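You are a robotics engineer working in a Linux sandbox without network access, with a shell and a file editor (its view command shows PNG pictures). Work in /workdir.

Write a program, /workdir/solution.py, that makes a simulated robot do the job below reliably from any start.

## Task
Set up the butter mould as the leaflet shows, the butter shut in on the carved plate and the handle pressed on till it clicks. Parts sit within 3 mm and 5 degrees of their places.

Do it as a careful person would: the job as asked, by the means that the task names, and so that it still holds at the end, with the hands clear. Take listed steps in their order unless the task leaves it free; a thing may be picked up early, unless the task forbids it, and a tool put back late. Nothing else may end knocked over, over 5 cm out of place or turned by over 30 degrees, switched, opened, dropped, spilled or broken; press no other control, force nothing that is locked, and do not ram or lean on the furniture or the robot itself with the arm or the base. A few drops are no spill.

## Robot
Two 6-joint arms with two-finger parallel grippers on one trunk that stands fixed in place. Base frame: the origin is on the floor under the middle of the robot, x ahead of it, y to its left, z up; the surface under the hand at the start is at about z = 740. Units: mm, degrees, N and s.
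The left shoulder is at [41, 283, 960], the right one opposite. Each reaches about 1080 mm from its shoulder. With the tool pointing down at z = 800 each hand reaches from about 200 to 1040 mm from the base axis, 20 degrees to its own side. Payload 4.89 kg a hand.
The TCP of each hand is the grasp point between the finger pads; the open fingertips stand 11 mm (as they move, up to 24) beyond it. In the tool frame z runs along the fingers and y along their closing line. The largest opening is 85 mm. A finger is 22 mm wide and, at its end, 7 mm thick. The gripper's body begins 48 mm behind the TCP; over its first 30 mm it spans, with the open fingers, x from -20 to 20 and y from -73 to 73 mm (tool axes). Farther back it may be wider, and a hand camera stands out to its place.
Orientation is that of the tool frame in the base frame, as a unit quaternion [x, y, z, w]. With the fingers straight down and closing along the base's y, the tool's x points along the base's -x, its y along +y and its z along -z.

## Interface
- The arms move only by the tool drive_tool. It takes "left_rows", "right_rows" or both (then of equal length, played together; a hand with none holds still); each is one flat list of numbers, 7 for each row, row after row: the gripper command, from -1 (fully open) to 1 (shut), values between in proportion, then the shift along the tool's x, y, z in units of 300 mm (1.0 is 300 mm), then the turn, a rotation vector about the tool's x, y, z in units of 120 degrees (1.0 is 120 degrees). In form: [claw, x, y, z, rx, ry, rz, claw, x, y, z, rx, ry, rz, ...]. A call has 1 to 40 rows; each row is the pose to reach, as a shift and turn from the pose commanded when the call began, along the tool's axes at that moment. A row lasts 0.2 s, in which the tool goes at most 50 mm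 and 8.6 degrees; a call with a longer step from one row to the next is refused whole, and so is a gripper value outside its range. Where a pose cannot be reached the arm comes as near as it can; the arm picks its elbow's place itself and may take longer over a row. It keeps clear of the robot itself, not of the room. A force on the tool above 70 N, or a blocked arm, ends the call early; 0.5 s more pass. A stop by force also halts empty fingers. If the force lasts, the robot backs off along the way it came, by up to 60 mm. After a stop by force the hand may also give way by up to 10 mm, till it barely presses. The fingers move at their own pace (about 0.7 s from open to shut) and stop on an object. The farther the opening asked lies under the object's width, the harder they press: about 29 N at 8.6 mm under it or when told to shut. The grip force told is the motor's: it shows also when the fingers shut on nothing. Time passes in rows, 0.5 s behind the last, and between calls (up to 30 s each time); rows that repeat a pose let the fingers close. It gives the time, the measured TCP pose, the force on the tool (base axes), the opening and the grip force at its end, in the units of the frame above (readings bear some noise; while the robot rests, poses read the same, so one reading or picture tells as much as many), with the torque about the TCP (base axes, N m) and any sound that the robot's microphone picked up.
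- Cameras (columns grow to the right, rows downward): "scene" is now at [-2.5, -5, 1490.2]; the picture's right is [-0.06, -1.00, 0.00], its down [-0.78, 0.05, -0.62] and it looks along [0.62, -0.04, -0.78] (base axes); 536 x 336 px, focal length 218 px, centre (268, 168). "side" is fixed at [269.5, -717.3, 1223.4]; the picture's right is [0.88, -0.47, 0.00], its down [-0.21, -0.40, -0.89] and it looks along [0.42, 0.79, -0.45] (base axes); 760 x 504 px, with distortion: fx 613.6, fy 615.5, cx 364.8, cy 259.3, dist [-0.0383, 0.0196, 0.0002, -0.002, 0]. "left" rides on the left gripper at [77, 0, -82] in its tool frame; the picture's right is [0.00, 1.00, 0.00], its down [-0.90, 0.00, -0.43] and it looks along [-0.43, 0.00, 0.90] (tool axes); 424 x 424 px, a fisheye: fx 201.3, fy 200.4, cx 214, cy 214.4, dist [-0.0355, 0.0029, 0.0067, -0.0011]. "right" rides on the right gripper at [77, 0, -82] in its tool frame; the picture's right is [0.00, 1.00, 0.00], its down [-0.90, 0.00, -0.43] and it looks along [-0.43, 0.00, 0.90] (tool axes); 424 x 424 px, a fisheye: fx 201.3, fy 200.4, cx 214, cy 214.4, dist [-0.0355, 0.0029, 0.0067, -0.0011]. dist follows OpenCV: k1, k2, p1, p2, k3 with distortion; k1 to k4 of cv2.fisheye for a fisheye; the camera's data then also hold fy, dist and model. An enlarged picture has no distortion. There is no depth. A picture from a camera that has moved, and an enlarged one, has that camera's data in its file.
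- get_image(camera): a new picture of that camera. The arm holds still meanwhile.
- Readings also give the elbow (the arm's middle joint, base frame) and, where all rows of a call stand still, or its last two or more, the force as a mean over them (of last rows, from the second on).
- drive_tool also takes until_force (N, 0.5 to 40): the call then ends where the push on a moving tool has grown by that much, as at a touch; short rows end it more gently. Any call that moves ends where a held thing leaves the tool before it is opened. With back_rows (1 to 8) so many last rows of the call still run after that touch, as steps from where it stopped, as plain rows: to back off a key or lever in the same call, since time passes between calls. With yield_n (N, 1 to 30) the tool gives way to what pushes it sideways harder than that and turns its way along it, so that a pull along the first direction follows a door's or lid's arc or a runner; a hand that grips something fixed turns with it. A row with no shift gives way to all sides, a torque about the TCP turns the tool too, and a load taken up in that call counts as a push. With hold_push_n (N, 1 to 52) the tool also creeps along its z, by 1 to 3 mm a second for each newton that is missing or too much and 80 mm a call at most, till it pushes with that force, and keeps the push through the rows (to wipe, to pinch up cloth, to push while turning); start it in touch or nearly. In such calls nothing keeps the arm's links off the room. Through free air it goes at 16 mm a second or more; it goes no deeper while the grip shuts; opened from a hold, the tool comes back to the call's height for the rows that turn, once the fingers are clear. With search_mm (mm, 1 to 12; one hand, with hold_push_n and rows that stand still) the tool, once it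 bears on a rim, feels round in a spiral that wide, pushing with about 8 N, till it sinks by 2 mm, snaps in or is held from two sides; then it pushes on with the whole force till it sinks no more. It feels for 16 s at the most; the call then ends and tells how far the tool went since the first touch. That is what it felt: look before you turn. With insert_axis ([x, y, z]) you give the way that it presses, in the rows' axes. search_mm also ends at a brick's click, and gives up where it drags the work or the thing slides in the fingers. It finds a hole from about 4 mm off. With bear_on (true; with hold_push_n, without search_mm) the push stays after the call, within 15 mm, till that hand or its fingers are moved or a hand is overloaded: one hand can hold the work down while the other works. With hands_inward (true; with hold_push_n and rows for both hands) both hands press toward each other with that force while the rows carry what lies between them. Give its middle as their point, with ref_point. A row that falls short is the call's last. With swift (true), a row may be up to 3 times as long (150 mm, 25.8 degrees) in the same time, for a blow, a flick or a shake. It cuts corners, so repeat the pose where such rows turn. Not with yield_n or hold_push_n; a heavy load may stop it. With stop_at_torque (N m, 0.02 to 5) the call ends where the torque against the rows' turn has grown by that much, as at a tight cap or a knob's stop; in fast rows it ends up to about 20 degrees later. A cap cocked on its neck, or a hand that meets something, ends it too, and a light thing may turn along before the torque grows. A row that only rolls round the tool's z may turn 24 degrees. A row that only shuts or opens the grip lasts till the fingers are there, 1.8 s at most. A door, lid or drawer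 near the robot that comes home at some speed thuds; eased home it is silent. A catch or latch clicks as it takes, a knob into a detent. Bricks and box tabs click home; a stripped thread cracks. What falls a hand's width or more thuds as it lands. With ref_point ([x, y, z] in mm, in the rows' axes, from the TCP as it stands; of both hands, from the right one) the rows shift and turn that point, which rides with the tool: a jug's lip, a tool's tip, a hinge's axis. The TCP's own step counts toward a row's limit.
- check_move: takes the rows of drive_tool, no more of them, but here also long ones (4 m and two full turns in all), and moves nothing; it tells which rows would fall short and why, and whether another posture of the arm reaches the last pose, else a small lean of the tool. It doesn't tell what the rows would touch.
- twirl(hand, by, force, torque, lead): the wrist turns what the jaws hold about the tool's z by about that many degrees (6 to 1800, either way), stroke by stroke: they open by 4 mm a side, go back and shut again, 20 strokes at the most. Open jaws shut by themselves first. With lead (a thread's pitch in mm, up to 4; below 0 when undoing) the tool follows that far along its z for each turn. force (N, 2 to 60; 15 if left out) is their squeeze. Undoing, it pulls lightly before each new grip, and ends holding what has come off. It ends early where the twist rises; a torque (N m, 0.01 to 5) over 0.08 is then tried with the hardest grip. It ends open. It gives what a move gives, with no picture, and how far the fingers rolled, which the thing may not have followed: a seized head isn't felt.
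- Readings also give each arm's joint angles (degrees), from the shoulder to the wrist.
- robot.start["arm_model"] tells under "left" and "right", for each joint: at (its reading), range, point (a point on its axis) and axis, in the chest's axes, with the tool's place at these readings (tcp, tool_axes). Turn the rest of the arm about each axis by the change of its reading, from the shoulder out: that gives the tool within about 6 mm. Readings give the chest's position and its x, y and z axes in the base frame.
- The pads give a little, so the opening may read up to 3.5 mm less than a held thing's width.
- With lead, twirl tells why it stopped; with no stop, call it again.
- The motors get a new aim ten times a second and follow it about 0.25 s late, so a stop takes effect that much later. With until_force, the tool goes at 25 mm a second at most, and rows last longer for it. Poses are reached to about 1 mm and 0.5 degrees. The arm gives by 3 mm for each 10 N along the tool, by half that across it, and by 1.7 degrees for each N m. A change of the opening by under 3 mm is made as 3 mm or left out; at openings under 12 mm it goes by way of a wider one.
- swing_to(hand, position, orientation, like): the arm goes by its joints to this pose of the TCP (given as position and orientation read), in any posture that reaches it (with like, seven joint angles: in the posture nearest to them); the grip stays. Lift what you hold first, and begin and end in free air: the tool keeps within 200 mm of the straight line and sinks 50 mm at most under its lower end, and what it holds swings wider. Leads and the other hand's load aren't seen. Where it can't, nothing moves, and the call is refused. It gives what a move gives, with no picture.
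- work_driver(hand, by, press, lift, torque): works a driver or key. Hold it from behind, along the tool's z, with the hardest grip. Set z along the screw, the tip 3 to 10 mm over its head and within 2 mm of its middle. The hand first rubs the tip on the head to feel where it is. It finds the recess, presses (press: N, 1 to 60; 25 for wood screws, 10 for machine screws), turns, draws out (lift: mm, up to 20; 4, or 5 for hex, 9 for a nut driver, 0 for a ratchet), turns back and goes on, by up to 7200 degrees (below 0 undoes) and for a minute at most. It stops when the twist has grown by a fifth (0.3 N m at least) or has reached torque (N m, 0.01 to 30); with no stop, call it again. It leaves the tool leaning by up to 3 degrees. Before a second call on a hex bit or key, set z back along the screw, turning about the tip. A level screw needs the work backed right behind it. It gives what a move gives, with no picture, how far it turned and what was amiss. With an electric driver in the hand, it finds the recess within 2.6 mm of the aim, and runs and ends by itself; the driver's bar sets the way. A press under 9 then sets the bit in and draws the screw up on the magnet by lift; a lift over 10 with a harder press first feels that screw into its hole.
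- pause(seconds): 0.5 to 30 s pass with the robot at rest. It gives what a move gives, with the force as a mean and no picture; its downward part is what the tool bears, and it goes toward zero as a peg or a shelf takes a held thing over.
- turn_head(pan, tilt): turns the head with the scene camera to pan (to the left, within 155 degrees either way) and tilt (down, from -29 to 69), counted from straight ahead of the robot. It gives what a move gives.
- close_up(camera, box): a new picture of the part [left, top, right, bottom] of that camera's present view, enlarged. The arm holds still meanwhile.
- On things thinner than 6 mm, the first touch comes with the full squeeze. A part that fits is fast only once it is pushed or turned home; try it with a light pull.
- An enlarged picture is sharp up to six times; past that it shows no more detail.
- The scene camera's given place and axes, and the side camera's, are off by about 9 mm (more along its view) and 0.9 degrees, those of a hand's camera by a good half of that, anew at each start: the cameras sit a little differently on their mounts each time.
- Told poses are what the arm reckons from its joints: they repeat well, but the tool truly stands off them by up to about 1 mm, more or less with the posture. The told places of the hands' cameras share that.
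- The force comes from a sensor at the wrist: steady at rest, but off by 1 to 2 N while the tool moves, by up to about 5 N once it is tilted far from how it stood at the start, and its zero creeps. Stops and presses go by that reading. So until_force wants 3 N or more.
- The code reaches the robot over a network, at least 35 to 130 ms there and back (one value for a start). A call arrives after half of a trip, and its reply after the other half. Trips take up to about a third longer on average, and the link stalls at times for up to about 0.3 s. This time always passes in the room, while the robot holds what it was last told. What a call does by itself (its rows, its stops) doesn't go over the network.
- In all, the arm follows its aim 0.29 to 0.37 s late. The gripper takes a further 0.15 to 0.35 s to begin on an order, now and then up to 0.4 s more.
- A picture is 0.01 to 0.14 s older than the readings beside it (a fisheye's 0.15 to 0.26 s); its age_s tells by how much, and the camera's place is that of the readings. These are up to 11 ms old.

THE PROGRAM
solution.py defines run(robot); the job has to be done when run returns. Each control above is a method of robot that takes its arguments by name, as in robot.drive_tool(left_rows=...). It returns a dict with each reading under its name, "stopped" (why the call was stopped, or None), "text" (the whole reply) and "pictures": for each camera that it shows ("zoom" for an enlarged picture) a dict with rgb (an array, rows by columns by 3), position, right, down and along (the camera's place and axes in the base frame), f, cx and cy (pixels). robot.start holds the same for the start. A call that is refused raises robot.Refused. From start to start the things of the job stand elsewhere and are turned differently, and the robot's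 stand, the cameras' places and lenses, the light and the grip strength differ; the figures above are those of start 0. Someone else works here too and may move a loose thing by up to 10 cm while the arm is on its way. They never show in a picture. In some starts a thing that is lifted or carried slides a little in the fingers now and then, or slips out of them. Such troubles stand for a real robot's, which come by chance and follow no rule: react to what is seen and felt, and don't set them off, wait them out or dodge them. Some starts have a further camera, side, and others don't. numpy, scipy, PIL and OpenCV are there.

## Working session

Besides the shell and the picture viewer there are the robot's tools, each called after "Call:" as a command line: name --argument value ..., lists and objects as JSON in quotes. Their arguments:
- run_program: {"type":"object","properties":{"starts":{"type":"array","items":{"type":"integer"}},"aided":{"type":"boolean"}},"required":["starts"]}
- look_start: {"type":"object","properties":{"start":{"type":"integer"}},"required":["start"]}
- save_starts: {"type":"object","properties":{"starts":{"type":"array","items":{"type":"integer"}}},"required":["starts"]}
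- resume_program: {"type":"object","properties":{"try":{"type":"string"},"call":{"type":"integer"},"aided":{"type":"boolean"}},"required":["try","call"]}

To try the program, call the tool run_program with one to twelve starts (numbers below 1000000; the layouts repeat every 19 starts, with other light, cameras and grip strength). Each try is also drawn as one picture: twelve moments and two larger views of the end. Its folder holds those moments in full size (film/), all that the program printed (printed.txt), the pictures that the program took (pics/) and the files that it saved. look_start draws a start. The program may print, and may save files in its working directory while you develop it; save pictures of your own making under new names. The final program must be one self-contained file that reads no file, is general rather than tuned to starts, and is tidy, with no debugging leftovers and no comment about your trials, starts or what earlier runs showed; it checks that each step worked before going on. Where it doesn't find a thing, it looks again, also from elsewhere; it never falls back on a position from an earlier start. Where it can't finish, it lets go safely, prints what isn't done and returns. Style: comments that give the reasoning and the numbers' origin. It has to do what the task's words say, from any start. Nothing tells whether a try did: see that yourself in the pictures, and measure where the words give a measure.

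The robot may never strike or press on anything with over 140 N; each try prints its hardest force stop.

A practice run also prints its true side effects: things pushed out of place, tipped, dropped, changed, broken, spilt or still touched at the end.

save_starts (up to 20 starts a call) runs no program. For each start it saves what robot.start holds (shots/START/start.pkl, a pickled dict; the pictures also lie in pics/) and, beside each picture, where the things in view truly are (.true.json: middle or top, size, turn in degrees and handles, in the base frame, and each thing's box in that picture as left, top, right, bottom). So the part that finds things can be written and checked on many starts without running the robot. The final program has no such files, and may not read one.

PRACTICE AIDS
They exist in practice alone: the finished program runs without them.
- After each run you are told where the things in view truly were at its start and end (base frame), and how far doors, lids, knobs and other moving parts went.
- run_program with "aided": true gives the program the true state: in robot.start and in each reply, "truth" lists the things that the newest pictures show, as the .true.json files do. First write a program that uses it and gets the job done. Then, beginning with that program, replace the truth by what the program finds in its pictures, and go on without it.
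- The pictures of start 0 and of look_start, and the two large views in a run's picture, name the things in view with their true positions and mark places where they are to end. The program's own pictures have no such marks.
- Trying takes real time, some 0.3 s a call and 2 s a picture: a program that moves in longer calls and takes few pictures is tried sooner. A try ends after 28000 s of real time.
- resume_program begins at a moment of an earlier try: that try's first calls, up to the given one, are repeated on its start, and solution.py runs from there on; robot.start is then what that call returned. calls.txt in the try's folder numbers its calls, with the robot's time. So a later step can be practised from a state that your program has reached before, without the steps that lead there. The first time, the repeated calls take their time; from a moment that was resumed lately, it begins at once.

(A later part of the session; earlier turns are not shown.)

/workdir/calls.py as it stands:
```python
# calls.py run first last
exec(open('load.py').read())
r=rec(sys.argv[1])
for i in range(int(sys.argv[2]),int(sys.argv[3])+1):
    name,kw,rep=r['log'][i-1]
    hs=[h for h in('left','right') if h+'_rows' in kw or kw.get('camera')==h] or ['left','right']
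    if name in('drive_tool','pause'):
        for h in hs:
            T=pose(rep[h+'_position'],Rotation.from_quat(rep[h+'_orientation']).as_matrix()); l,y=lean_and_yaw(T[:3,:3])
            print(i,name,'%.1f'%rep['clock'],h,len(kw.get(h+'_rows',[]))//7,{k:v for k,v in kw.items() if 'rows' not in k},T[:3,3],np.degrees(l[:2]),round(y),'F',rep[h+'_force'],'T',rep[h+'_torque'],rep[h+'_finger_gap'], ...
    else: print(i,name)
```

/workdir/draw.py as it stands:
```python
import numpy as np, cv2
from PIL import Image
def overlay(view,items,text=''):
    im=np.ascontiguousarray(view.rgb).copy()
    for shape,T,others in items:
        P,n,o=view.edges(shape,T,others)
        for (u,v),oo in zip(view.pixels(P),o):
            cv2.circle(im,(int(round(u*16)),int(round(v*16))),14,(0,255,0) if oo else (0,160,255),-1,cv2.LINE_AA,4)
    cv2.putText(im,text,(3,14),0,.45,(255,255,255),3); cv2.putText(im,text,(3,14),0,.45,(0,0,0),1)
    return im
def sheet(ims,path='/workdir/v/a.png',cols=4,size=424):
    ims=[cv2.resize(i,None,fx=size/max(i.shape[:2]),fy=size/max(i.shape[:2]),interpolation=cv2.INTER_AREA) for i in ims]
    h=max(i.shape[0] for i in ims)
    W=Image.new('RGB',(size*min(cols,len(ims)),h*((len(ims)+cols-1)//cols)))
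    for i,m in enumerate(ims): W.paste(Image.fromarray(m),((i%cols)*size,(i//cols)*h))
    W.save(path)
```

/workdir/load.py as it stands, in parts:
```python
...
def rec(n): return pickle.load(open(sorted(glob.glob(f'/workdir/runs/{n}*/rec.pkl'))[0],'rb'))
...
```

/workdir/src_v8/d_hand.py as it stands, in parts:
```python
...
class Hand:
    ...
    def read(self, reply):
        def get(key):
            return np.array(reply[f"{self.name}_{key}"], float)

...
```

```bash
cd /workdir && cat > /tmp/a.py <<'E'
exec(open('load.py').read())
r=rec('042_start95')
for i in (666,667,668,669,682,683,684):
    name,kw,rep=r['log'][i-1]
    print(i,name,{k:(np.round(v,4).tolist() if 'rows' in k else v) for k,v in kw.items()})
    print('   ',rep['text'][:900].replace('\n',' | '))
E
python3 /tmp/a.py; python3 calls.py 042_start95 676 700; ls runs/042_start95; cat runs/042_start95/printed.txt | tail -30
```

```text
666 drive_tool {'right_rows': [-0.1059, 0.0, 0.0, 0.0, -0.0, 0.0, 0.0]}
    clock: 1044.0 | left_position: [450.1, 399.7, 1100.2] | left_orientation: [0.0, 1.0, -0.002, 0.0] | left_force: [-0.2, -0.1, -0.4] | left_mean force: [-0.2, -0.21, -0.01] | left_torque: [0.01, -0.03, -0.01] | left_finger_gap: 85.0 | left_finger_force: 0.1 | left_joint angles: [-17.2, -17.0, 0.0, 110.6, 93.5, 89.8, -17.1] | left_elbow: [-57.0, 377.1, 1366.0] | right_position: [446.9, -266.5, 781.5] | right_orientation: [-0.705, 0.709, 0.0, -0.004] | right_force: [0.5, -0.8, 1.0] | right_mean force: [0.39, -0.75, 0.73] | right_torque: [0.13, 0.07, -0.01] | right_finger_gap: 46.8 | right_finger_force: 0.1 | right_joint angles: [3.0, 15.2, 0.0, 136.7, 151.5, 90.3, -86.7] | right_elbow: [171.0, -406.9, 1369.9] | right joints allow a turn about the tool's z of: [260.0, -80.0] | chest position: [-0.0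, 0.0, 960.0] | chest axes: [[1.0, 0.0, 0.0], [0.0, 1.0, 0.0], [0.0, 0.0, 1.0]] | head pan, tilt: [-9.7, 50.4]
667 drive_tool {'right_rows': [0.0024, 0.0, 0.0, 0.0, -0.0, 0.0, 0.0]}
    clock: 1045.8 | left_position: [450.1, 399.7, 1100.2] | left_orientation: [0.0, 1.0, -0.002, 0.0] | left_force: [-0.1, -0.1, -0.2] | left_mean force: [-0.21, -0.18, -0.01] | left_torque: [0.0, -0.01, 0.0] | left_finger_gap: 85.0 | left_finger_force: 0.0 | left_joint angles: [-17.2, -17.0, 0.0, 110.6, 93.5, 89.8, -17.1] | left_elbow: [-57.0, 377.1, 1366.0] | right_position: [446.9, -266.6, 780.6] | right_orientation: [-0.705, 0.709, 0.001, -0.005] | right_force: [0.6, -0.7, 0.9] | right_mean force: [0.36, -0.8, 1.67] | right_torque: [0.09, 0.08, -0.01] | right_finger_gap: 52.3 | right_finger_force: 0.0 | right_joint angles: [3.0, 15.4, 0.0, 136.7, 151.6, 90.3, -86.7] | right_elbow: [171.8, -407.1, 1370.1] | right joints allow a turn about the tool's z of: [260.0, -80.0] | chest position: [-0.0, 0.0, 960.0] | chest axes: [[1.0, 0.0, 0.0], [0.0, 1.0, 0.0], [0.0, 0.0, 1.0]] | head pan, tilt: [-9.7, 50.4] | stopped in row 1 (right hand):
668 drive_tool {'right_rows': [0.0024, 0.0, 0.0, 0.0, -0.0, 0.0, 0.0]}
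    clock: 1046.8 | left_position: [450.1, 399.7, 1100.2] | left_orientation: [0.0, 1.0, -0.002, 0.0] | left_force: [-0.1, -0.1, 0.2] | left_mean force: [-0.2, -0.18, -0.04] | left_torque: [0.01, -0.01, 0.0] | left_finger_gap: 85.0 | left_finger_force: 0.0 | left_joint angles: [-17.2, -17.0, 0.0, 110.6, 93.5, 89.8, -17.1] | left_elbow: [-57.0, 377.1, 1366.0] | right_position: [446.9, -266.6, 780.7] | right_orientation: [-0.705, 0.709, 0.001, -0.005] | right_force: [0.7, -0.7, 1.0] | right_mean force: [0.65, -0.8, 0.92] | right_torque: [0.12, 0.1, 0.0] | right_finger_gap: 42.5 | right_finger_force: 0.0 | right_joint angles: [3.0, 15.3, 0.0, 136.7, 151.5, 90.3, -86.7] | right_elbow: [171.8, -407.1, 1370.1] | right joints allow a turn about the tool's z of: [260.0, -80.0] | chest position: [-0.0, 0.0, 960.0] | chest axes: [[1.0, 0.0, 0.0], [0.0, 1.0, 0.0], [0.0, 0.0, 1.0]] | head pan, tilt: [-9.7, 50.4]
669 drive_tool {'right_rows': [-0.3294, 0.0, -0.0, 0.0, -0.0, 0.0, -0.0]}
    clock: 1048.1 | left_position: [450.1, 399.7, 1100.2] | left_orientation: [0.0, 1.0, -0.002, 0.0] | left_force: [-0.3, -0.2, -0.3] | left_mean force: [-0.2, -0.15, -0.05] | left_torque: [0.02, -0.04, 0.0] | left_finger_gap: 85.0 | left_finger_force: 0.0 | left_joint angles: [-17.2, -17.0, 0.0, 110.6, 93.5, 89.8, -17.1] | left_elbow: [-57.0, 377.1, 1366.0] | right_position: [446.9, -266.6, 780.8] | right_orientation: [-0.705, 0.709, 0.001, -0.005] | right_force: [0.5, -0.6, 0.7] | right_mean force: [0.66, -0.77, 0.91] | right_torque: [0.09, 0.07, -0.01] | right_finger_gap: 56.6 | right_finger_force: 0.0 | right_joint angles: [3.0, 15.3, 0.0, 136.7, 151.5, 90.3, -86.7] | right_elbow: [171.8, -407.1, 1370.1] | right joints allow a turn about the tool's z of: [260.0, -80.0] | chest position: [-0.0, 0.0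, 960.0] | chest axes: [[1.0, 0.0, 0.0], [0.0, 1.0, 0.0], [0.0, 0.0, 1.0]] | head pan, tilt: [-9.7, 50.4]
682 drive_tool {'right_rows': [-0.6235, -0.0014, 0.0007, 0.0127, 0.0004, 0.0011, 0.0, -0.6235, -0.0027, 0.0014, 0.0255, 0.0007, 0.0022, 0.0001, -0.6235, -0.0027, 0.0014, 0.0255, 0.0007, 0.0022, 0.0001, -0.6235, -0.0026, 0.0014, 0.041, 0.0007, 0.0022, 0.0001, -0.6235, -0.0026, 0.0013, 0.0566, 0.0007, 0.0022, 0.0001, -0.6235, -0.0025, 0.0013, 0.0721, 0.0007, 0.0022, 0.0001, -0.6235, -0.0024, 0.0013, 0.0877, 0.0007, 0.0022, 0.0001, -0.6235, -0.0023, 0.0013, 0.1033, 0.0007, 0.0022, 0.0001, -0.6235, -0.0023, 0.0012, 0.1188, 0.0007, 0.0022, 0.0001, -0.6235, -0.0022, 0.0012, 0.1344, 0.0007, 0.0022, 0.0001, -0.6235, -0.0021, 0.0012, 0.1499, 0.0007, 0.0022, 0.0001, -0.6235, -0.002, 0.0012, 0.1655, 0.0007, 0.0022, 0.0001, -0.6235, -0.002, 0.0012, 0.1655, 0.0007, 0.0022, 0.0001], 'until_force': 8}
    clock: 1084.2 | left_position: [450.0, 399.7, 1100.2] | left_orientation: [0.0, 1.0, -0.002, 0.0] | left_force: [-0.2, 0.0, 0.3] | left_torque: [-0.02, -0.03, 0.0] | left_finger_gap: 85.0 | left_finger_force: 0.0 | left_joint angles: [-17.2, -17.0, 0.0, 110.6, 93.5, 89.8, -17.1] | left_elbow: [-57.0, 377.1, 1366.0] | right_position: [448.5, -267.1, 781.3] | right_orientation: [0.709, 0.705, 0.002, -0.012] | right_force: [0.7, -0.4, 0.6] | right_torque: [0.07, 0.1, -0.01] | right_finger_gap: 69.0 | right_finger_force: 0.0 | right_joint angles: [2.1, 15.2, 0.0, 136.6, 151.0, 88.9, 92.5] | right_elbow: [171.0, -409.0, 1369.9] | right joints allow a turn about the tool's z of: [80.0, -260.0] | chest position: [-0.0, 0.0, 960.0] | chest axes: [[1.0, 0.0, 0.0], [0.0, 1.0, 0.0], [0.0, 0.0, 1.0]] | head pan, tilt: [-9.7, 50.4]
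683 drive_tool {'right_rows': [-0.1059, 0.0, 0.0, 0.0, 0.0, 0.0, -0.0]}
    clock: 1085.7 | left_position: [450.1, 399.7, 1100.2] | left_orientation: [0.0, 1.0, -0.002, 0.0] | left_force: [-0.3, 0.1, 0.0] | left_mean force: [-0.3, 0.0, 0.2] | left_torque: [-0.02, -0.03, 0.0] | left_finger_gap: 85.0 | left_finger_force: 0.0 | left_joint angles: [-17.2, -17.0, 0.0, 110.6, 93.5, 89.8, -17.1] | left_elbow: [-57.0, 377.1, 1366.0] | right_position: [448.5, -267.2, 781.3] | right_orientation: [0.709, 0.705, 0.002, -0.012] | right_force: [0.6, -0.9, 0.7] | right_mean force: [0.67, -0.52, 0.57] | right_torque: [0.14, 0.08, 0.0] | right_finger_gap: 47.2 | right_finger_force: 0.0 | right_joint angles: [2.1, 15.2, 0.0, 136.6, 151.0, 88.9, 92.5] | right_elbow: [171.0, -409.0, 1369.9] | right joints allow a turn about the tool's z of: [80.0, -260.0] | chest position: [-0.0, 0.0, 960.0] | chest axes: [[1.0, 0.0, 0.0], [0.0, 1.0, 0.0], [0.0, 0.0, 1.0]] | head pan, tilt: [-9.7, 50.4]
684 drive_tool {'right_rows': [0.0024, 0.0, 0.0, 0.0, 0.0, 0.0, -0.0]}
    clock: 1086.8 | left_position: [450.1, 399.7, 1100.2] | left_orientation: [0.0, 1.0, -0.002, 0.0] | left_force: [-0.5, 0.2, 0.3] | left_mean force: [-0.28, 0.02, 0.19] | left_torque: [-0.03, -0.07, 0.0] | left_finger_gap: 85.0 | left_finger_force: 0.0 | left_joint angles: [-17.2, -17.0, 0.0, 110.6, 93.5, 89.8, -17.1] | left_elbow: [-57.0, 377.1, 1366.0] | right_position: [448.4, -267.1, 781.3] | right_orientation: [0.709, 0.705, 0.002, -0.012] | right_force: [0.1, -0.5, 1.1] | right_mean force: [0.17, -0.37, 0.83] | right_torque: [0.06, 0.1, 0.0] | right_finger_gap: 42.5 | right_finger_force: 0.3 | right_joint angles: [2.1, 15.2, 0.0, 136.6, 151.0, 88.9, 92.5] | right_elbow: [171.0, -409.0, 1369.9] | right joints allow a turn about the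 tool's z of: [80.0, -260.0] | chest position: [-0.0, 0.0, 960.0] | chest axes: [[1.0, 0.0, 0.0], [0.0, 1.0, 0.0], [0.0, 0.0, 1.0]] | head pan, tilt: [-9.7, 50.4]
676 drive_tool 1063.9 right 15 {} [ 449.5 -267.5  883.5] [14.22 -4.  ] 75 F [0.6, -0.6, 0.4] T [0.12, 0.1, -0.02] 85.0 0.1 
677 close_up
678 check_move
679 drive_tool 1078.8 right 20 {} [ 448.8 -267.5  837.9] [2.54 0.07] -69 F [0.3, -0.6, 0.3] T [0.1, 0.04, -0.02] 69.0 0.0 
680 drive_tool 1080.7 right 6 {} [ 448.8 -267.2  831.4] [0.57 0.4 ] -90 F [0.7, -0.4, 0.5] T [0.07, 0.1, -0.01] 69.0 0.0 
681 close_up
682 drive_tool 1084.2 right 13 {'until_force': 8} [ 448.5 -267.1  781.3] [1.14 0.81] -90 F [0.7, -0.4, 0.6] T [0.07, 0.1, -0.01] 69.0 0.0 
683 drive_tool 1085.7 right 1 {} [ 448.5 -267.2  781.3] [1.14 0.81] -90 F [0.6, -0.9, 0.7] T [0.14, 0.08, 0.0] 47.2 0.0 
684 drive_tool 1086.8 right 1 {} [ 448.4 -267.1  781.3] [1.14 0.81] -90 F [0.1, -0.5, 1.1] T [0.06, 0.1, 0.0] 42.5 0.3 
685 drive_tool 1088.1 right 1 {} [ 448.4 -267.1  781.3] [1.14 0.81] -90 F [0.6, -0.2, 0.5] T [0.03, 0.08, 0.0] 56.6 0.1 
686 drive_tool 1089.7 right 4 {} [ 449.  -268.3  831.6] [1.06 0.89] -90 F [0.6, -0.3, -0.3] T [0.05, 0.07, -0.02] 56.6 0.0 
687 drive_tool 1091.8 right 7 {} [ 445.9 -267.9  884.3] [-14.53  -3.62] -75 F [0.8, -0.9, -0.1] T [0.07, 0.05, -0.01] 85.0 0.1 
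688 close_up
689 drive_tool 1095.7 right 15 {} [ 448.5 -269.8  884.5] [  0.26 -15.06] 0 F [0.1, -1.2, 0.0] T [0.18, 0.01, 0.03] 85.0 0.0 
690 close_up
691 drive_tool 1099.5 right 15 {} [ 450.8 -268.3  884.1] [14.53 -3.62] 75 F [0.4, -0.6, 0.2] T [0.13, 0.08, -0.01] 85.0 0.1 
692 close_up
693 check_move
694 drive_tool 1117.2 right 9 {} [ 446.5 -251.2  832.1] [-11.7   -2.21] 89 F [0.9, -1.0, 0.5] T [0.13, 0.1, 0.01] 69.0 0.2 
695 close_up
696 drive_tool 1120.7 right 13 {'until_force': 8} [ 448.1 -261.8  782.3] [-12.11  -1.6 ] 89 F [0.6, -1.0, 1.1] T [0.14, 0.05, 0.0] 69.0 0.0 
697 drive_tool 1122.0 right 1 {} [ 448.2 -261.8  782.3] [-12.11  -1.6 ] 89 F [1.1, -1.1, 0.5] T [0.13, 0.12, -0.02] 47.2 0.1 
698 drive_tool 1123.1 right 1 {} [ 448.1 -261.8  782.4] [-12.11  -1.6 ] 89 F [0.9, -0.9, 1.1] T [0.14, 0.15, -0.02] 42.5 0.4 
calls.txt
film
film.png
log.txt
pics
printed.txt
rec.pkl
solution.py
Looking again, as the carved plate did not go into its seat.
Looking again, as the carved plate did not go into its seat.
Looking again, as the carved plate did not go into its seat.
Looking again, as the carved plate did not go into its seat.
Looking again, as the carved plate slipped out of the fingers.
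Looking again, as the carved plate did not go into its seat.
Looking again, as the carved plate did not go into its seat.
Looking again, as the slab is not where it was.
Looking again, as the slab is not where it was.
Looking again, as the fingers did not close on the butter as they should.
Looking again, as the fingers did not close on the butter as they should.
ENOUGHTraceback (most recent call last):
  File "/workdir/calls.py", line 5, in <module>
    name,kw,rep=r['log'][i-1]
                ~~~~~~~~^^^^^
IndexError: list index out of range
```

```bash
cd /workdir && cat > /tmp/b.py <<'E'
exec(open('load.py').read())
r=rec('042_start105')
for i in (115,116,117,118,124,125,129,131,132):
    name,kw,rep=r['log'][i-1]
    print(i,name)
    print('   ',rep['text'][:1300].replace('\n',' | '))
E
python3 /tmp/b.py
```

```text
115 check_move
    right hand would fall short: row 3 (row 3: the arm would meet the other arm; short by 33.0 mm and 0.0 degrees; another posture of the arm reaches the last pose)
116 check_move
    right hand would fall short: row 3, 4 (row 3: the arm would meet the other arm; short by 73.0 mm and 0.0 degrees; another posture of the arm reaches the last pose)
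117 check_move
    every row is in reach
118 drive_tool
    clock: 310.6 | left_position: [451.2, 399.9, 1100.0] | left_orientation: [0.0, 1.0, 0.0, -0.001] | left_force: [-0.3, 0.4, -0.2] | left_mean force: [-0.4, 0.26, 0.05] | left_torque: [-0.08, -0.04, -0.03] | left_finger_gap: 84.4 | left_finger_force: 0.0 | left_joint angles: [-17.0, -16.8, 0.0, 110.4, 93.6, 90.0, -17.0] | left_elbow: [-55.1, 376.9, 1367.0] | right_position: [387.3, 367.8, 821.3] | right_orientation: [-0.007, 1.0, -0.003, -0.002] | right_force: [0.5, -0.2, 0.2] | right_mean force: [0.15, 0.35, 0.15] | right_torque: [0.02, 0.07, 0.0] | right_finger_gap: 70.4 | right_finger_force: 0.0 | right_joint angles: [58.4, 59.9, 0.0, 46.3, 105.8, 90.0, 57.6] | right_elbow: [246.8, -103.0, 1173.1] | right joints allow a turn about the tool's z of: [110.0, -230.0] | chest position: [0.1, 0.0, 960.2] | chest axes: [[1.0, 0.0, 0.0], [0.0, 1.0, 0.0], [0.0, 0.0, 1.0]] | head pan, tilt: [-0.1, 50.5]
124 drive_tool
    clock: 320.6 | left_position: [451.2, 399.9, 1099.9] | left_orientation: [0.0, 1.0, 0.0, -0.001] | left_force: [-0.2, 0.8, -0.3] | left_torque: [-0.12, -0.03, -0.03] | left_finger_gap: 84.4 | left_finger_force: 0.1 | left_joint angles: [-17.0, -16.8, 0.0, 110.4, 93.6, 90.0, -17.0] | left_elbow: [-55.1, 376.9, 1367.0] | right_position: [391.9, 367.2, 874.7] | right_orientation: [-0.012, 1.0, 0.0, -0.004] | right_force: [0.0, 0.0, -0.6] | right_torque: [0.0, 0.01, -0.01] | right_finger_gap: 46.4 | right_finger_force: 21.2 | right_joint angles: [58.0, 57.6, 0.0, 42.8, 100.1, 89.6, 56.6] | right_elbow: [244.1, -111.9, 1188.1] | right hand out of reach, approached as far as the arm can: row 4 (row 4: the arm would meet the other arm; short by 31.0 mm and 7.0 degrees) | right joints allow a turn about the tool's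 z of: [110.0, -230.0] | chest position: [0.1, 0.0, 960.2] | chest axes: [[1.0, 0.0, 0.0], [0.0, 1.0, 0.0], [0.0, 0.0, 1.0]] | head pan, tilt: [-0.1, 50.5]
125 drive_tool
    clock: 321.6 | left_position: [451.2, 399.9, 1099.9] | left_orientation: [0.0, 1.0, 0.0, -0.001] | left_force: [-0.5, 0.5, -0.1] | left_torque: [-0.08, -0.07, -0.02] | left_finger_gap: 84.4 | left_finger_force: 0.2 | left_joint angles: [-17.0, -16.8, 0.0, 110.4, 93.6, 90.0, -17.0] | left_elbow: [-55.1, 376.9, 1367.0] | right_position: [391.9, 367.2, 874.7] | right_orientation: [-0.012, 1.0, 0.0, -0.004] | right_force: [0.4, 0.2, -0.9] | right_torque: [-0.03, 0.07, -0.01] | right_finger_gap: 46.4 | right_finger_force: 21.3 | right_joint angles: [58.0, 57.6, 0.0, 42.8, 100.1, 89.6, 56.6] | right_elbow: [244.1, -111.9, 1188.1] | right hand out of reach, approached as far as the arm can: row 1 (row 1: the arm would meet the other arm; short by 11.0 mm and 0.0 degrees) | right joints allow a turn about the tool's z of: [110.0, -230.0] | chest position: [0.1, 0.0, 960.2] | chest axes: [[1.0, 0.0, 0.0], [0.0, 1.0, 0.0], [0.0, 0.0, 1.0]] | head pan, tilt: [-0.1, 50.5]
129 drive_tool
    clock: 334.4 | left_position: [451.2, 399.9, 1099.9] | left_orientation: [0.0, 1.0, 0.0, -0.001] | left_force: [-0.3, 0.8, -0.1] | left_torque: [-0.12, -0.04, -0.01] | left_finger_gap: 84.4 | left_finger_force: 0.0 | left_joint angles: [-17.0, -16.8, 0.0, 110.4, 93.6, 90.0, -17.0] | left_elbow: [-55.1, 376.9, 1367.0] | right_position: [397.2, 360.7, 828.3] | right_orientation: [0.001, 1.0, -0.004, -0.003] | right_force: [0.4, 0.0, 0.1] | right_torque: [-0.02, 0.06, -0.01] | right_finger_gap: 85.1 | right_finger_force: 0.0 | right_joint angles: [57.5, 59.2, 0.0, 46.5, 105.1, 89.9, 57.7] | right_elbow: [249.8, -107.9, 1178.0]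 | right hand out of reach, approached as far as the arm can: row 1 (row 1: the arm would meet the other arm; short by 23.0 mm and 5.0 degrees) | right joints allow a turn about the tool's z of: [110.0, -230.0] | chest position: [0.1, 0.0, 960.2] | chest axes: [[1.0, 0.0, 0.0], [0.0, 1.0, 0.0], [0.0, 0.0, 1.0]] | head pan, tilt: [-0.1, 50.5]
131 drive_tool
    clock: 336.7 | left_position: [451.2, 399.9, 1099.9] | left_orientation: [0.0, 1.0, 0.0, -0.001] | left_force: [-0.1, 0.6, -0.2] | left_torque: [-0.09, -0.03, -0.02] | left_finger_gap: 84.4 | left_finger_force: 0.0 | left_joint angles: [-17.0, -16.8, 0.0, 110.4, 93.6, 90.0, -17.1] | left_elbow: [-55.1, 376.9, 1367.0] | right_position: [397.7, 361.0, 850.6] | right_orientation: [0.001, 1.0, -0.004, -0.003] | right_force: [0.2, -0.2, 0.1] | right_torque: [0.02, 0.03, -0.01] | right_finger_gap: 85.1 | right_finger_force: 0.0 | right_joint angles: [57.5, 58.2, 0.0, 45.2, 102.8, 89.9, 57.7] | right_elbow: [248.0, -112.0, 1184.0] | right hand out of reach, approached as far as the arm can: row 2 (row 2: the arm would meet the other arm; short by 11.0 mm and 0.0 degrees) | right joints allow a turn about the tool's z of: [110.0, -230.0] | chest position: [0.1, 0.0, 960.2] | chest axes: [[1.0, 0.0, 0.0], [0.0, 1.0, 0.0], [0.0, 0.0, 1.0]] | head pan, tilt: [-0.1, 50.5]
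132 drive_tool
    clock: 337.8 | left_position: [451.2, 399.9, 1099.9] | left_orientation: [0.0, 1.0, 0.0, -0.001] | left_force: [-0.6, 0.4, 0.0] | left_torque: [-0.08, -0.09, -0.01] | left_finger_gap: 84.4 | left_finger_force: 0.0 | left_joint angles: [-17.0, -16.8, 0.0, 110.4, 93.6, 90.0, -17.1] | left_elbow: [-55.1, 376.9, 1367.0] | right_position: [397.7, 361.0, 850.4] | right_orientation: [0.001, 1.0, -0.004, -0.003] | right_force: [0.4, -0.1, -0.3] | right_torque: [0.0, 0.08, -0.01] | right_finger_gap: 85.1 | right_finger_force: 0.0 | right_joint angles: [57.5, 58.2, 0.0, 45.2, 102.7, 89.9, 57.7] | right_elbow: [248.0, -112.0, 1184.0] | right hand out of reach, approached as far as the arm can: row 1 (row 1: the arm would meet the other arm; short by 31.0 mm and 6.0 degrees) | right joints allow a turn about the tool's z of: [110.0, -230.0] | chest position: [0.1, 0.0, 960.2] | chest axes: [[1.0, 0.0, 0.0], [0.0, 1.0, 0.0], [0.0, 0.0, 1.0]] | head pan, tilt: [-0.1, 50.5]
```

```bash
cd /workdir && cat > /tmp/a.py <<'E'
exec(open('load.py').read())
import os
for f in sorted(glob.glob('runs/*/rec.pkl')):
    try: r=pickle.load(open(f,'rb'))
    except Exception as e: continue
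    log=r['log']; prev={}
    for i,(name,kw,rep) in enumerate(log):
        if name=='drive_tool' and isinstance(rep,dict):
            for h in('left','right'):
                rows=kw.get(h+'_rows')
                if rows and len(rows)==7:
                    ask=(1-rows[0])*42.5
                    if rep['stopped'] or 41<ask<44.5:
                        print(f.split('/')[1],i+1,h,'ask %.1f'%ask,'before',prev.get(h),'gap',rep[h+'_finger_gap'],'N',rep[h+'_finger_force'],'dt %.1f'%(rep['clock']-prev.get('clock',0)),(rep['stopped'] or '')[25:60], 'z %.1f'%rep[h+'_position'][2])
        if isinstance(rep,dict) and 'clock' in rep:
            prev={'left':rep.get('left_finger_gap'),'right':rep.get('right_finger_gap'),'clock':rep['clock']}
E
python3 /tmp/a.py > /tmp/grips.txt; wc -l /tmp/grips.txt; grep 'left the' /tmp/grips.txt; echo; tail -70 /tmp/grips.txt
```

```text
150 /tmp/grips.txt
007_start0 42 right ask 42.5 before 52.1 gap 52.4 N 0.1 dt 2.2 and): the held thing left the tool; z 786.6
008_start2 6 right ask 43.7 before 47.3 gap 45.6 N 0.2 dt 1.8 and): the held thing left the tool; z 798.5
034_start24 243 right ask 42.4 before 46.8 gap 52.4 N 1.2 dt 2.1 and): the held thing left the tool; z 781.1
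038_start90 291 right ask 36.0 before 73.3 gap 35.9 N 0.1 dt 2.4 and): the held thing left the tool; z 793.0
042_start95 667 right ask 42.4 before 46.8 gap 52.3 N 0.0 dt 1.8 and): the held thing left the tool; z 780.6

034_start24 244 right ask 42.4 before 52.4 gap 43.7 N 2.4 dt 0.8  z 781.3
034_start51 188 right ask 42.4 before 47.3 gap 43.5 N 2.8 dt 1.3  z 793.6
034_start56 188 left ask 42.4 before 47.2 gap 43.2 N 3.9 dt 1.1  z 780.9
034_start59 189 right ask 42.4 before 47.3 gap 43.5 N 3.1 dt 1.2  z 792.6
034_start6 237 right ask 42.4 before 47.3 gap 43.7 N 2.6 dt 1.0  z 792.2
034_start62 215 right ask 42.4 before 47.2 gap 43.2 N 3.4 dt 1.1  z 780.0
037_start80 211 right ask 42.4 before 47.4 gap 43.5 N 3.0 dt 1.3  z 786.1
037_start80 215 right ask 42.4 before 42.2 gap 41.9 N 0.1 dt 1.0  z 898.3
037_start80 237 right ask 42.4 before 47.4 gap 43.5 N 2.8 dt 1.2  z 785.7
037_start80 333 left ask 42.5 before 28.5 gap 42.2 N 0.0 dt 1.3  z 919.0
037_start82 212 right ask 42.4 before 47.3 gap 43.2 N 3.2 dt 1.3  z 793.5
037_start82 216 right ask 42.4 before 57.1 gap 42.0 N 0.0 dt 1.4  z 896.0
037_start82 258 right ask 42.4 before 47.3 gap 43.2 N 3.4 dt 1.3  z 789.5
037_start82 352 left ask 42.1 before 28.1 gap 42.0 N 0.1 dt 1.3  z 920.3
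037_start83 216 right ask 42.4 before 47.2 gap 43.6 N 2.5 dt 1.2  z 781.4
037_start83 220 right ask 42.4 before 57.6 gap 42.4 N 0.0 dt 1.2  z 897.9
037_start84 214 right ask 42.4 before 47.2 gap 43.5 N 3.2 dt 1.1  z 794.2
037_start84 218 right ask 42.4 before 57.3 gap 42.4 N 0.0 dt 1.3  z 897.8
037_start84 240 right ask 42.4 before 47.2 gap 43.5 N 3.1 dt 1.3  z 875.9
037_start85 211 right ask 42.4 before 47.2 gap 43.7 N 2.9 dt 1.2  z 794.0
037_start85 215 right ask 42.4 before 57.1 gap 42.4 N 0.1 dt 1.5  z 898.6
037_start85 236 right ask 42.4 before 47.2 gap 43.7 N 3.2 dt 1.4  z 793.6
037_start85 328 right ask 41.9 before 27.9 gap 42.0 N 0.0 dt 1.5  z 920.0
037_start87 212 right ask 42.4 before 47.2 gap 43.6 N 3.1 dt 1.0  z 793.4
037_start87 216 right ask 42.4 before 57.2 gap 42.4 N 0.0 dt 1.3  z 896.7
037_start87 257 right ask 42.4 before 47.2 gap 43.6 N 3.5 dt 1.0  z 801.7
037_start87 350 right ask 41.9 before 27.9 gap 42.0 N 0.2 dt 1.3  z 919.7
038_start81 217 right ask 42.4 before 47.2 gap 43.2 N 3.7 dt 1.3  z 779.9
038_start81 310 left ask 42.1 before 28.1 gap 42.1 N 0.0 dt 1.3  z 920.1
038_start83 191 right ask 42.4 before 47.2 gap 43.6 N 2.4 dt 1.1  z 781.1
038_start83 282 right ask 42.1 before 28.1 gap 42.0 N 0.0 dt 1.3  z 919.2
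038_start84 190 right ask 42.4 before 47.2 gap 43.5 N 3.1 dt 1.3  z 793.8
038_start84 336 right ask 42.0 before 28.0 gap 42.0 N 0.0 dt 1.3  z 918.2
038_start89 188 right ask 42.4 before 47.1 gap 43.1 N 4.2 dt 1.3  z 793.5
038_start89 326 right ask 41.6 before 27.6 gap 41.5 N 0.1 dt 1.4  z 919.0
038_start90 212 right ask 42.4 before 47.4 gap 43.7 N 2.9 dt 1.2  z 793.0
038_start90 291 right ask 36.0 before 73.3 gap 35.9 N 0.1 dt 2.4 and): the held thing left the tool; z 793.0
038_start94 188 left ask 42.4 before 47.2 gap 43.2 N 3.7 dt 1.4  z 780.7
038_start94 305 left ask 42.1 before 28.1 gap 42.1 N 0.0 dt 1.4  z 925.6
039_start100 305 right ask 42.4 before 47.2 gap 43.8 N 2.6 dt 1.1  z 780.7
039_start100 328 right ask 42.4 before 47.2 gap 43.8 N 2.4 dt 1.4  z 780.8
039_start103 190 right ask 42.4 before 47.2 gap 43.2 N 3.8 dt 1.3  z 792.4
039_start109 188 right ask 42.4 before 47.4 gap 43.5 N 3.3 dt 1.3  z 793.1
039_start113 211 left ask 42.4 before 47.2 gap 43.6 N 2.7 dt 1.5  z 782.6
039_start97 189 right ask 42.4 before 47.3 gap 43.5 N 3.6 dt 1.4  z 793.6
039_start98 217 right ask 42.4 before 47.2 gap 43.3 N 3.9 dt 1.1  z 780.6
040_start0 190 right ask 42.4 before 47.1 gap 43.5 N 3.2 dt 1.2  z 781.1
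040_start50 212 right ask 42.4 before 47.2 gap 43.2 N 3.1 dt 1.1  z 793.5
040_start50 234 right ask 42.4 before 47.2 gap 43.2 N 4.0 dt 1.5  z 793.2
040_start53 251 right ask 42.4 before 47.2 gap 43.7 N 3.1 dt 1.2  z 793.4
040_start53 276 right ask 42.4 before 47.2 gap 43.7 N 3.2 dt 1.1  z 793.3
040_start53 301 right ask 42.4 before 47.2 gap 43.7 N 3.6 dt 1.5  z 793.1
040_start68 196 right ask 42.4 before 47.3 gap 43.7 N 2.8 dt 1.3  z 793.0
041_start104 194 right ask 42.4 before 47.1 gap 43.5 N 2.9 dt 1.1  z 793.0
041_start106 210 right ask 42.4 before 47.3 gap 43.7 N 2.9 dt 1.2  z 793.8
041_start108 189 right ask 42.4 before 47.2 gap 43.6 N 3.2 dt 1.4  z 793.6
041_start116 210 right ask 42.4 before 47.2 gap 43.7 N 2.3 dt 1.2  z 793.0
041_start97 214 right ask 42.4 before 47.3 gap 43.5 N 2.9 dt 1.4  z 795.6
041_start99 187 right ask 42.4 before 47.2 gap 43.2 N 4.2 dt 1.1  z 786.5
042_start102 191 right ask 42.4 before 47.2 gap 43.5 N 3.6 dt 1.0  z 781.4
042_start107 233 right ask 42.4 before 47.3 gap 43.6 N 3.3 dt 1.3  z 792.4
042_start107 299 right ask 42.4 before 47.3 gap 43.6 N 3.4 dt 1.3  z 780.3
042_start107 365 right ask 42.4 before 47.3 gap 43.6 N 2.9 dt 1.1  z 780.9
042_start107 431 right ask 42.4 before 47.3 gap 43.6 N 3.6 dt 1.3  z 780.7
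042_start107 497 right ask 42.4 before 47.3 gap 43.6 N 2.9 dt 1.1  z 780.4
042_start107 529 left ask 42.4 before 47.3 gap 43.1 N 3.7 dt 1.1  z 781.9
042_start95 667 right ask 42.4 before 46.8 gap 52.3 N 0.0 dt 1.8 and): the held thing left the tool; z 780.6
042_start95 668 right ask 42.4 before 52.3 gap 42.5 N 0.0 dt 1.0  z 780.7
042_start95 684 right ask 42.4 before 47.2 gap 42.5 N 0.3 dt 1.1  z 781.3
042_start95 698 right ask 42.4 before 47.2 gap 42.5 N 0.4 dt 1.1  z 782.4
```

```bash
cd /workdir && cat > /tmp/a.py <<'E'
exec(open('load.py').read())
import os
for f in sorted(glob.glob('runs/*/rec.pkl')):
    try: r=pickle.load(open(f,'rb'))
    except Exception as e: continue
    log=r['log']; prev={}
    for i,(name,kw,rep) in enumerate(log):
        if name=='drive_tool' and isinstance(rep,dict):
            for h in('left','right'):
                rows=kw.get(h+'_rows')
                if rows and 'left the' in (rep['stopped'] or ''):
                    ask=(1-rows[0])*42.5
                    print(f.split('/')[1],i+1,h,len(rows)//7,'ask %.1f'%ask,'before',prev.get(h),'gap',rep[h+'_finger_gap'],'N',rep[h+'_finger_force'],'dt %.1f'%(rep['clock']-prev.get('clock',0)),(rep['stopped'] or '')[8:18], 'z %.1f'%rep[h+'_position'][2])
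        if isinstance(rep,dict) and 'clock' in rep:
            prev={'left':rep.get('left_finger_gap'),'right':rep.get('right_finger_gap'),'clock':rep['clock']}
E
python3 /tmp/a.py; python3 calls.py 034_start24 239 248; python3 calls.py 007_start0 25 46
```

```text
007_start0 42 right 1 ask 42.5 before 52.1 gap 52.4 N 0.1 dt 2.2 in row 1 ( z 786.6
008_start2 6 right 1 ask 43.7 before 47.3 gap 45.6 N 0.2 dt 1.8 in row 1 ( z 798.5
010_start6 121 right 11 ask 42.7 before 43.2 gap 43.2 N 3.9 dt 2.2 in row 8 ( z 901.3
011_start6 101 left 18 ask 0.0 before 9.9 gap 0.0 N 22.5 dt 2.5 in row 10  z 914.1
025_start2 215 right 6 ask 0.0 before 46.5 gap 0.0 N 24.1 dt 1.8 in row 3 ( z 812.5
025_start2 231 right 6 ask 0.0 before 47.3 gap 22.7 N 1.7 dt 1.0 in row 3 ( z 808.6
025_start2 248 right 6 ask 0.0 before 45.9 gap 31.9 N 1.8 dt 0.9 in row 3 ( z 807.3
025_start6 74 left 6 ask 0.0 before 9.9 gap 0.0 N 22.7 dt 1.6 in row 6 ( z 852.2
027_start24 193 right 6 ask 42.4 before 44.3 gap 41.9 N 0.1 dt 1.1 in row 3 ( z 817.9
027_start24 222 right 6 ask 42.4 before 44.0 gap 41.5 N 0.1 dt 1.0 in row 3 ( z 812.7
027_start24 251 right 6 ask 42.4 before 44.3 gap 41.9 N 0.1 dt 0.9 in row 3 ( z 812.6
027_start24 280 right 6 ask 42.4 before 44.3 gap 41.5 N 0.1 dt 1.1 in row 3 ( z 814.3
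027_start24 310 right 6 ask 48.6 before 50.5 gap 48.7 N 0.1 dt 1.0 in row 3 ( z 807.1
027_start24 339 right 6 ask 42.4 before 44.3 gap 41.9 N 0.1 dt 1.1 in row 3 ( z 815.0
027_start33 188 right 6 ask 42.4 before 43.7 gap 42.4 N 0.0 dt 1.8 in row 6 ( z 822.8
027_start6 48 right 14 ask 0.0 before 46.3 gap 17.7 N 1.9 dt 2.1 in row 6 ( z 834.6
031_start53 193 right 20 ask 42.4 before 43.7 gap 42.5 N 0.0 dt 1.9 in row 4 ( z 882.8
031_start53 214 right 6 ask 42.4 before 43.7 gap 42.5 N 0.1 dt 1.9 in row 6 ( z 823.3
031_start55 222 right 18 ask 0.0 before 46.4 gap 34.8 N 1.7 dt 2.1 in row 5 ( z 890.1
031_start55 242 right 6 ask 0.0 before 46.4 gap 34.3 N 1.1 dt 1.4 in row 5 ( z 814.3
032_start51 75 left 12 ask 0.0 before 9.9 gap 0.0 N 22.2 dt 2.3 in row 6 ( z 890.5
032_start54 45 right 6 ask 0.0 before 46.4 gap 16.4 N 1.6 dt 1.6 in row 5 ( z 816.8
032_start62 199 right 6 ask 50.8 before 50.4 gap 52.0 N 0.1 dt 1.0 in row 3 ( z 808.9
032_start62 229 right 6 ask 47.8 before 49.2 gap 47.6 N 0.0 dt 1.0 in row 3 ( z 807.4
032_start62 257 right 6 ask 49.0 before 48.8 gap 46.8 N 0.0 dt 1.3 in row 3 ( z 809.2
032_start62 285 right 6 ask 49.0 before 49.6 gap 48.4 N 0.1 dt 1.0 in row 3 ( z 808.9
032_start68 48 right 17 ask 0.0 before 46.3 gap 13.2 N 2.2 dt 2.8 in row 9 ( z 834.0
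032_start68 92 right 6 ask 0.0 before 46.3 gap 35.3 N 0.4 dt 1.7 in row 6 ( z 814.8
034_start24 243 right 1 ask 42.4 before 46.8 gap 52.4 N 1.2 dt 2.1 in row 1 ( z 781.1
034_start51 256 right 19 ask 0.0 before 37.1 gap 0.0 N 20.3 dt 2.6 in row 8 ( z 919.2
034_start51 295 right 31 ask 0.0 before 37.1 gap 0.0 N 21.1 dt 2.3 in row 6 ( z 919.9
034_start6 103 left 14 ask 0.0 before 9.9 gap 0.0 N 24.9 dt 2.7 in row 9 ( z 869.6
034_start6 155 left 20 ask 0.0 before 9.9 gap 0.0 N 21.2 dt 2.2 in row 5 ( z 914.3
035_start70 256 left 6 ask 0.0 before 56.0 gap 19.8 N 1.8 dt 1.9 in row 6 ( z 795.2
035_start73 102 right 28 ask 0.0 before 68.0 gap 0.0 N 35.3 dt 2.5 in row 5 ( z 890.2
036_start70 47 right 13 ask 36.0 before 46.4 gap 36.5 N 0.0 dt 3.2 in row 11  z 835.4
036_start73 100 left 6 ask 0.0 before 10.0 gap 0.0 N 35.9 dt 1.5 in row 6 ( z 866.8
036_start73 245 left 20 ask 0.0 before 10.0 gap 0.0 N 36.4 dt 1.9 in row 5 ( z 914.0
036_start78 48 right 17 ask 36.0 before 46.4 gap 36.5 N 0.1 dt 3.8 in row 13  z 833.8
036_start79 45 right 6 ask 36.0 before 46.2 gap 35.9 N 0.3 dt 1.3 in row 5 ( z 816.1
036_start79 181 left 29 ask 58.0 before 68.1 gap 58.1 N 0.1 dt 3.2 in row 9 ( z 905.4
036_start79 251 left 19 ask 0.0 before 10.0 gap 0.0 N 23.4 dt 2.0 in row 7 ( z 862.5
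036_start79 335 right 24 ask 46.0 before 55.9 gap 46.2 N 0.2 dt 2.0 in row 5 ( z 835.6
037_start80 214 right 18 ask 42.4 before 43.5 gap 42.2 N 0.2 dt 2.2 in row 5 ( z 897.8
038_start89 272 right 6 ask 36.0 before 46.5 gap 36.3 N 0.1 dt 1.7 in row 6 ( z 813.1
038_start90 75 left 12 ask 0.0 before 10.0 gap 0.0 N 22.7 dt 2.8 in row 6 ( z 891.2
038_start90 291 right 1 ask 36.0 before 73.3 gap 35.9 N 0.1 dt 2.4 in row 1 ( z 793.0
039_start100 48 right 13 ask 36.0 before 46.5 gap 36.0 N 0.0 dt 2.9 in row 8 ( z 833.3
039_start100 72 left 12 ask 36.0 before 46.5 gap 36.4 N 0.0 dt 3.0 in row 9 ( z 847.6
039_start100 147 left 6 ask 0.0 before 10.1 gap 0.0 N 18.1 dt 1.4 in row 6 ( z 852.1
039_start100 221 left 6 ask 0.0 before 10.1 gap 0.0 N 16.9 dt 1.7 in row 6 ( z 841.1
039_start100 308 right 23 ask 42.4 before 43.8 gap 42.3 N 0.0 dt 2.1 in row 6 ( z 898.4
039_start97 230 right 16 ask 36.0 before 48.3 gap 36.4 N 0.1 dt 4.5 in row 1 ( z 813.8
039_start98 158 left 20 ask 0.0 before 9.9 gap 0.0 N 31.5 dt 2.4 in row 7 ( z 914.5
040_start50 48 right 13 ask 36.0 before 46.5 gap 36.0 N 0.1 dt 3.1 in row 6 ( z 833.6
040_start50 213 right 6 ask 42.4 before 43.2 gap 42.5 N 0.1 dt 1.6 in row 6 ( z 823.4
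040_start50 273 right 16 ask 36.0 before 46.5 gap 36.0 N 0.2 dt 2.6 in row 7 ( z 890.4
040_start53 102 left 14 ask 0.0 before 10.1 gap 0.0 N 24.3 dt 2.9 in row 7 ( z 871.1
040_start53 180 left 20 ask 0.0 before 10.1 gap 0.0 N 25.1 dt 3.4 in row 10  z 913.8
040_start53 254 right 20 ask 42.4 before 43.7 gap 42.5 N 0.1 dt 2.0 in row 6 ( z 898.2
040_start53 279 right 20 ask 42.4 before 43.7 gap 42.5 N 0.1 dt 3.6 in row 13  z 898.7
041_start106 128 left 6 ask 0.0 before 10.1 gap 0.0 N 23.0 dt 1.6 in row 6 ( z 840.6
042_start102 239 right 21 ask 36.0 before 46.4 gap 36.0 N 0.1 dt 4.7 in row 15  z 910.2
042_start105 58 right 21 ask 36.0 before 46.4 gap 36.4 N 0.1 dt 7.0 in row 21  z 794.8
042_start95 99 right 19 ask 36.0 before 46.4 gap 36.3 N 0.0 dt 7.1 in row 19  z 807.8
042_start95 310 right 15 ask 36.0 before 46.4 gap 36.3 N 0.0 dt 2.9 in row 8 ( z 833.8
042_start95 667 right 1 ask 42.4 before 46.8 gap 52.3 N 0.0 dt 1.8 in row 1 ( z 780.6
239 drive_tool 486.7 right 15 {} [ 533.8 -138.6  831.3] [-0.11  0.11] 0 F [0.2, -0.2, -0.2] T [0.03, 0.04, 0.0] 68.8 0.1 
240 close_up
241 drive_tool 490.1 right 13 {'until_force': 8} [ 533.6 -138.5  780.8] [-0.11  0.12] -1 F [0.1, -0.3, 0.2] T [0.04, 0.01, 0.01] 68.8 0.0 
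242 drive_tool 491.4 right 1 {} [ 533.6 -138.5  780.8] [-0.11  0.12] -1 F [0.2, -0.4, 0.1] T [0.04, 0.04, 0.01] 46.8 0.0 
243 drive_tool 493.5 right 1 {} [ 533.6 -138.5  781.1] [-0.11  0.12] -1 F [0.1, -0.5, -0.1] T [0.06, 0.02, 0.01] 52.4 1.2 stopped in row 1 (right hand): the held thing left the tool; the commanded pose is now the measured one
244 drive_tool 494.3 right 1 {} [ 533.6 -138.5  781.3] [-0.11  0.12] -1 F [0.0, -0.3, 0.7] T [0.05, 0.04, 0.0] 43.7 2.4 
245 drive_tool 496.2 right 6 {} [ 533.  -138.6  810.7] [-0.11  0.12] -1 F [-0.4, -0.2, -1.5] T [0.02, -0.06, -0.01] 43.7 2.8 
246 close_up
247 drive_tool 501.9 right 23 {} [734.9 100.4 898.3] [ 0.57 -0.08] -90 F [-0.4, 0.2, -1.5] T [-0.04, -0.05, 0.01] 43.7 2.7 
248 close_up
25 pause 250.5 left 0 {'seconds': 0.5} [ 478.2  354.1 1081.3] [ 0.23 -0.34] 0 F [0.0, -0.3, -0.5] T [0.04, -0.01, 0.02] 23.9 0.1 
25 pause 250.5 right 0 {'seconds': 0.5} [ 447.4 -267.4  787.2] [0.24 0.08] 90 F [0.5, 0.7, 1.1] T [-0.1, 0.06, 0.01] 43.5 2.0 
26 drive_tool 251.6 right 1 {} [ 447.3 -267.4  792.4] [0.24 0.08] 90 F [0.3, 0.6, -0.9] T [-0.09, 0.03, 0.0] 43.5 2.5 
27 pause 252.8 left 0 {'seconds': 0.5} [ 478.2  354.1 1081.3] [ 0.23 -0.34] 0 F [0.1, -0.4, -0.3] T [0.05, 0.0, 0.02] 23.9 0.2 
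27 pause 252.8 right 0 {'seconds': 0.5} [ 447.3 -267.4  792.6] [0.24 0.08] 90 F [0.3, 0.3, -1.2] T [-0.06, 0.04, 0.0] 43.5 2.4 
28 drive_tool 253.8 right 1 {} [ 447.2 -267.4  787.5] [0.24 0.08] 90 F [-0.2, 0.7, 0.0] T [-0.1, 0.02, 0.0] 43.5 2.3 
29 drive_tool 255.1 right 1 {} [ 447.2 -267.4  787.5] [0.24 0.08] 90 F [0.0, 0.4, 0.6] T [-0.07, -0.01, 0.0] 52.8 0.1 
30 drive_tool 256.5 right 1 {} [ 447.2 -267.4  787.7] [0.24 0.08] 90 F [-0.3, 0.5, 1.5] T [-0.09, 0.0, -0.01] 43.5 2.7 
31 pause 257.6 left 0 {'seconds': 0.5} [ 478.2  354.1 1081.3] [ 0.23 -0.34] 0 F [0.2, -0.4, -0.1] T [0.04, 0.01, 0.02] 23.9 0.1 
31 pause 257.6 right 0 {'seconds': 0.5} [ 447.2 -267.4  787.7] [0.24 0.08] 90 F [0.1, 0.6, 1.5] T [-0.11, 0.03, 0.01] 43.5 2.6 
32 drive_tool 258.6 right 1 {} [ 447.  -267.5  792.4] [0.24 0.08] 90 F [0.2, 0.6, -1.1] T [-0.08, 0.01, -0.01] 43.5 2.2 
33 pause 259.8 left 0 {'seconds': 0.5} [ 478.2  354.1 1081.3] [ 0.23 -0.34] 0 F [-0.1, -0.2, -0.5] T [0.03, -0.02, 0.02] 23.9 0.0 
33 pause 259.8 right 0 {'seconds': 0.5} [ 447.2 -267.5  792.5] [0.24 0.08] 90 F [0.4, 0.4, -1.0] T [-0.06, 0.04, -0.02] 43.5 2.2 
34 drive_tool 260.8 right 1 {} [ 447.1 -267.2  787.2] [0.24 0.08] 90 F [0.1, 0.5, 1.9] T [-0.1, 0.06, 0.02] 43.5 2.9 
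35 drive_tool 262.0 right 1 {} [ 447.  -267.2  787.1] [0.24 0.08] 90 F [0.4, 0.5, 0.9] T [-0.08, 0.04, 0.0] 52.8 0.2 
36 drive_tool 263.4 right 1 {} [ 447.  -267.2  787.5] [0.16 0.16] 90 F [-0.1, 0.6, 2.0] T [-0.11, 0.1, -0.01] 43.1 4.2 
37 pause 264.5 left 0 {'seconds': 0.5} [ 478.2  354.1 1081.3] [ 0.23 -0.34] 0 F [0.0, -0.3, -0.6] T [0.04, -0.01, 0.03] 23.9 0.0 
37 pause 264.5 right 0 {'seconds': 0.5} [ 447.  -267.2  787.5] [0.16 0.16] 90 F [0.2, 0.6, 2.0] T [-0.1, 0.12, 0.0] 43.1 4.6 
38 drive_tool 265.5 right 1 {} [ 446.9 -267.5  792.2] [0.24 0.08] 90 F [0.4, 0.9, -1.3] T [-0.15, 0.04, -0.01] 43.1 3.7 
39 pause 266.6 left 0 {'seconds': 0.5} [ 478.2  354.1 1081.3] [ 0.23 -0.34] 0 F [0.0, -0.5, -0.5] T [0.06, -0.01, 0.02] 23.9 0.0 
39 pause 266.6 right 0 {'seconds': 0.5} [ 447.1 -267.5  792.2] [0.24 0.08] 90 F [0.1, 0.5, -1.3] T [-0.08, 0.0, -0.01] 43.1 3.8 
40 drive_tool 267.6 right 1 {} [ 446.9 -267.4  787.5] [0.16 0.16] 90 F [0.1, 0.5, 1.2] T [-0.09, 0.04, 0.03] 43.1 4.6 
41 drive_tool 269.0 right 1 {} [ 447.2 -267.4  786.4] [0.16 0.16] 90 F [0.1, 1.0, 0.9] T [-0.15, 0.0, 0.02] 52.1 0.1 
42 drive_tool 271.2 right 1 {} [ 447.2 -267.4  786.6] [0.16 0.16] 90 F [0.2, 0.6, 1.0] T [-0.1, 0.02, 0.01] 52.4 0.1 stopped in row 1 (right hand): the held thing left the tool; the commanded pose is now the measured one
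43 pause 272.3 left 0 {'seconds': 0.5} [ 478.2  354.1 1081.3] [ 0.23 -0.34] 0 F [0.1, -0.3, -0.5] T [0.05, 0.01, 0.03] 23.9 0.0 
43 pause 272.3 right 0 {'seconds': 0.5} [ 447.2 -267.4  786.7] [0.16 0.16] 90 F [0.1, 0.8, 1.1] T [-0.12, -0.01, 0.0] 42.4 0.0 
44 drive_tool 275.3 right 11 {} [584.5 -50.3 896.9] [0.08 0.24] 90 F [0.2, 0.4, 0.5] T [-0.07, 0.01, 0.01] 42.4 0.0 
45 pause 276.4 left 0 {'seconds': 0.5} [ 478.2  354.3 1081.3] [ 0.23 -0.34] 0 F [0.3, 0.0, -0.1] T [-0.03, 0.03, 0.01] 23.9 0.1 
45 pause 276.4 right 0 {'seconds': 0.5} [584.6 -50.6 896.8] [0.16 0.16] 90 F [0.2, 0.5, 0.5] T [-0.07, 0.02, 0.01] 42.4 0.1 
46 close_up
```

```bash
cd /workdir && cat > /tmp/a.py <<'E'
exec(open('load.py').read())
import os,collections
out=[]
for f in sorted(glob.glob('runs/0[234]*/rec.pkl')):
    try: r=pickle.load(open(f,'rb'))
    except Exception as e: continue
    log=r['log']; prev={}; hist={'left':[], 'right':[]}
    for i,(name,kw,rep) in enumerate(log):
        if name=='drive_tool' and isinstance(rep,dict):
            for h in('left','right'):
                rows=kw.get(h+'_rows')
                if rows:
                    ask=round((1-rows[0])*42.5,1)
                    if not hist[h] or hist[h][-1][0]!=ask: hist[h].append([ask,rep[h+'_finger_gap'],rep[h+'_finger_force'],round(rep['clock']-prev,1)])
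                    else: hist[h][-1][1:3]=rep[h+'_finger_gap'],rep[h+'_finger_force']
                    if len(rows)==7 and ask==42.4 and hist[h][-2][0]==47: print(f.split('/')[1],i+1,hist[h][-5:], 'STOP' if rep['stopped'] else '')
        if isinstance(rep,dict) and 'clock' in rep: prev=rep['clock']
E
python3 /tmp/a.py
```

```text
Traceback (most recent call last):
  File "/tmp/a.py", line 14, in <module>
    if not hist[h] or hist[h][-1][0]!=ask: hist[h].append([ask,rep[h+'_finger_gap'],rep[h+'_finger_force'],round(rep['clock']-prev,1)])
                                                                                                                 ~~~~~~~~~~~~^~~~~
TypeError: unsupported operand type(s) for -: 'float' and 'dict'
```

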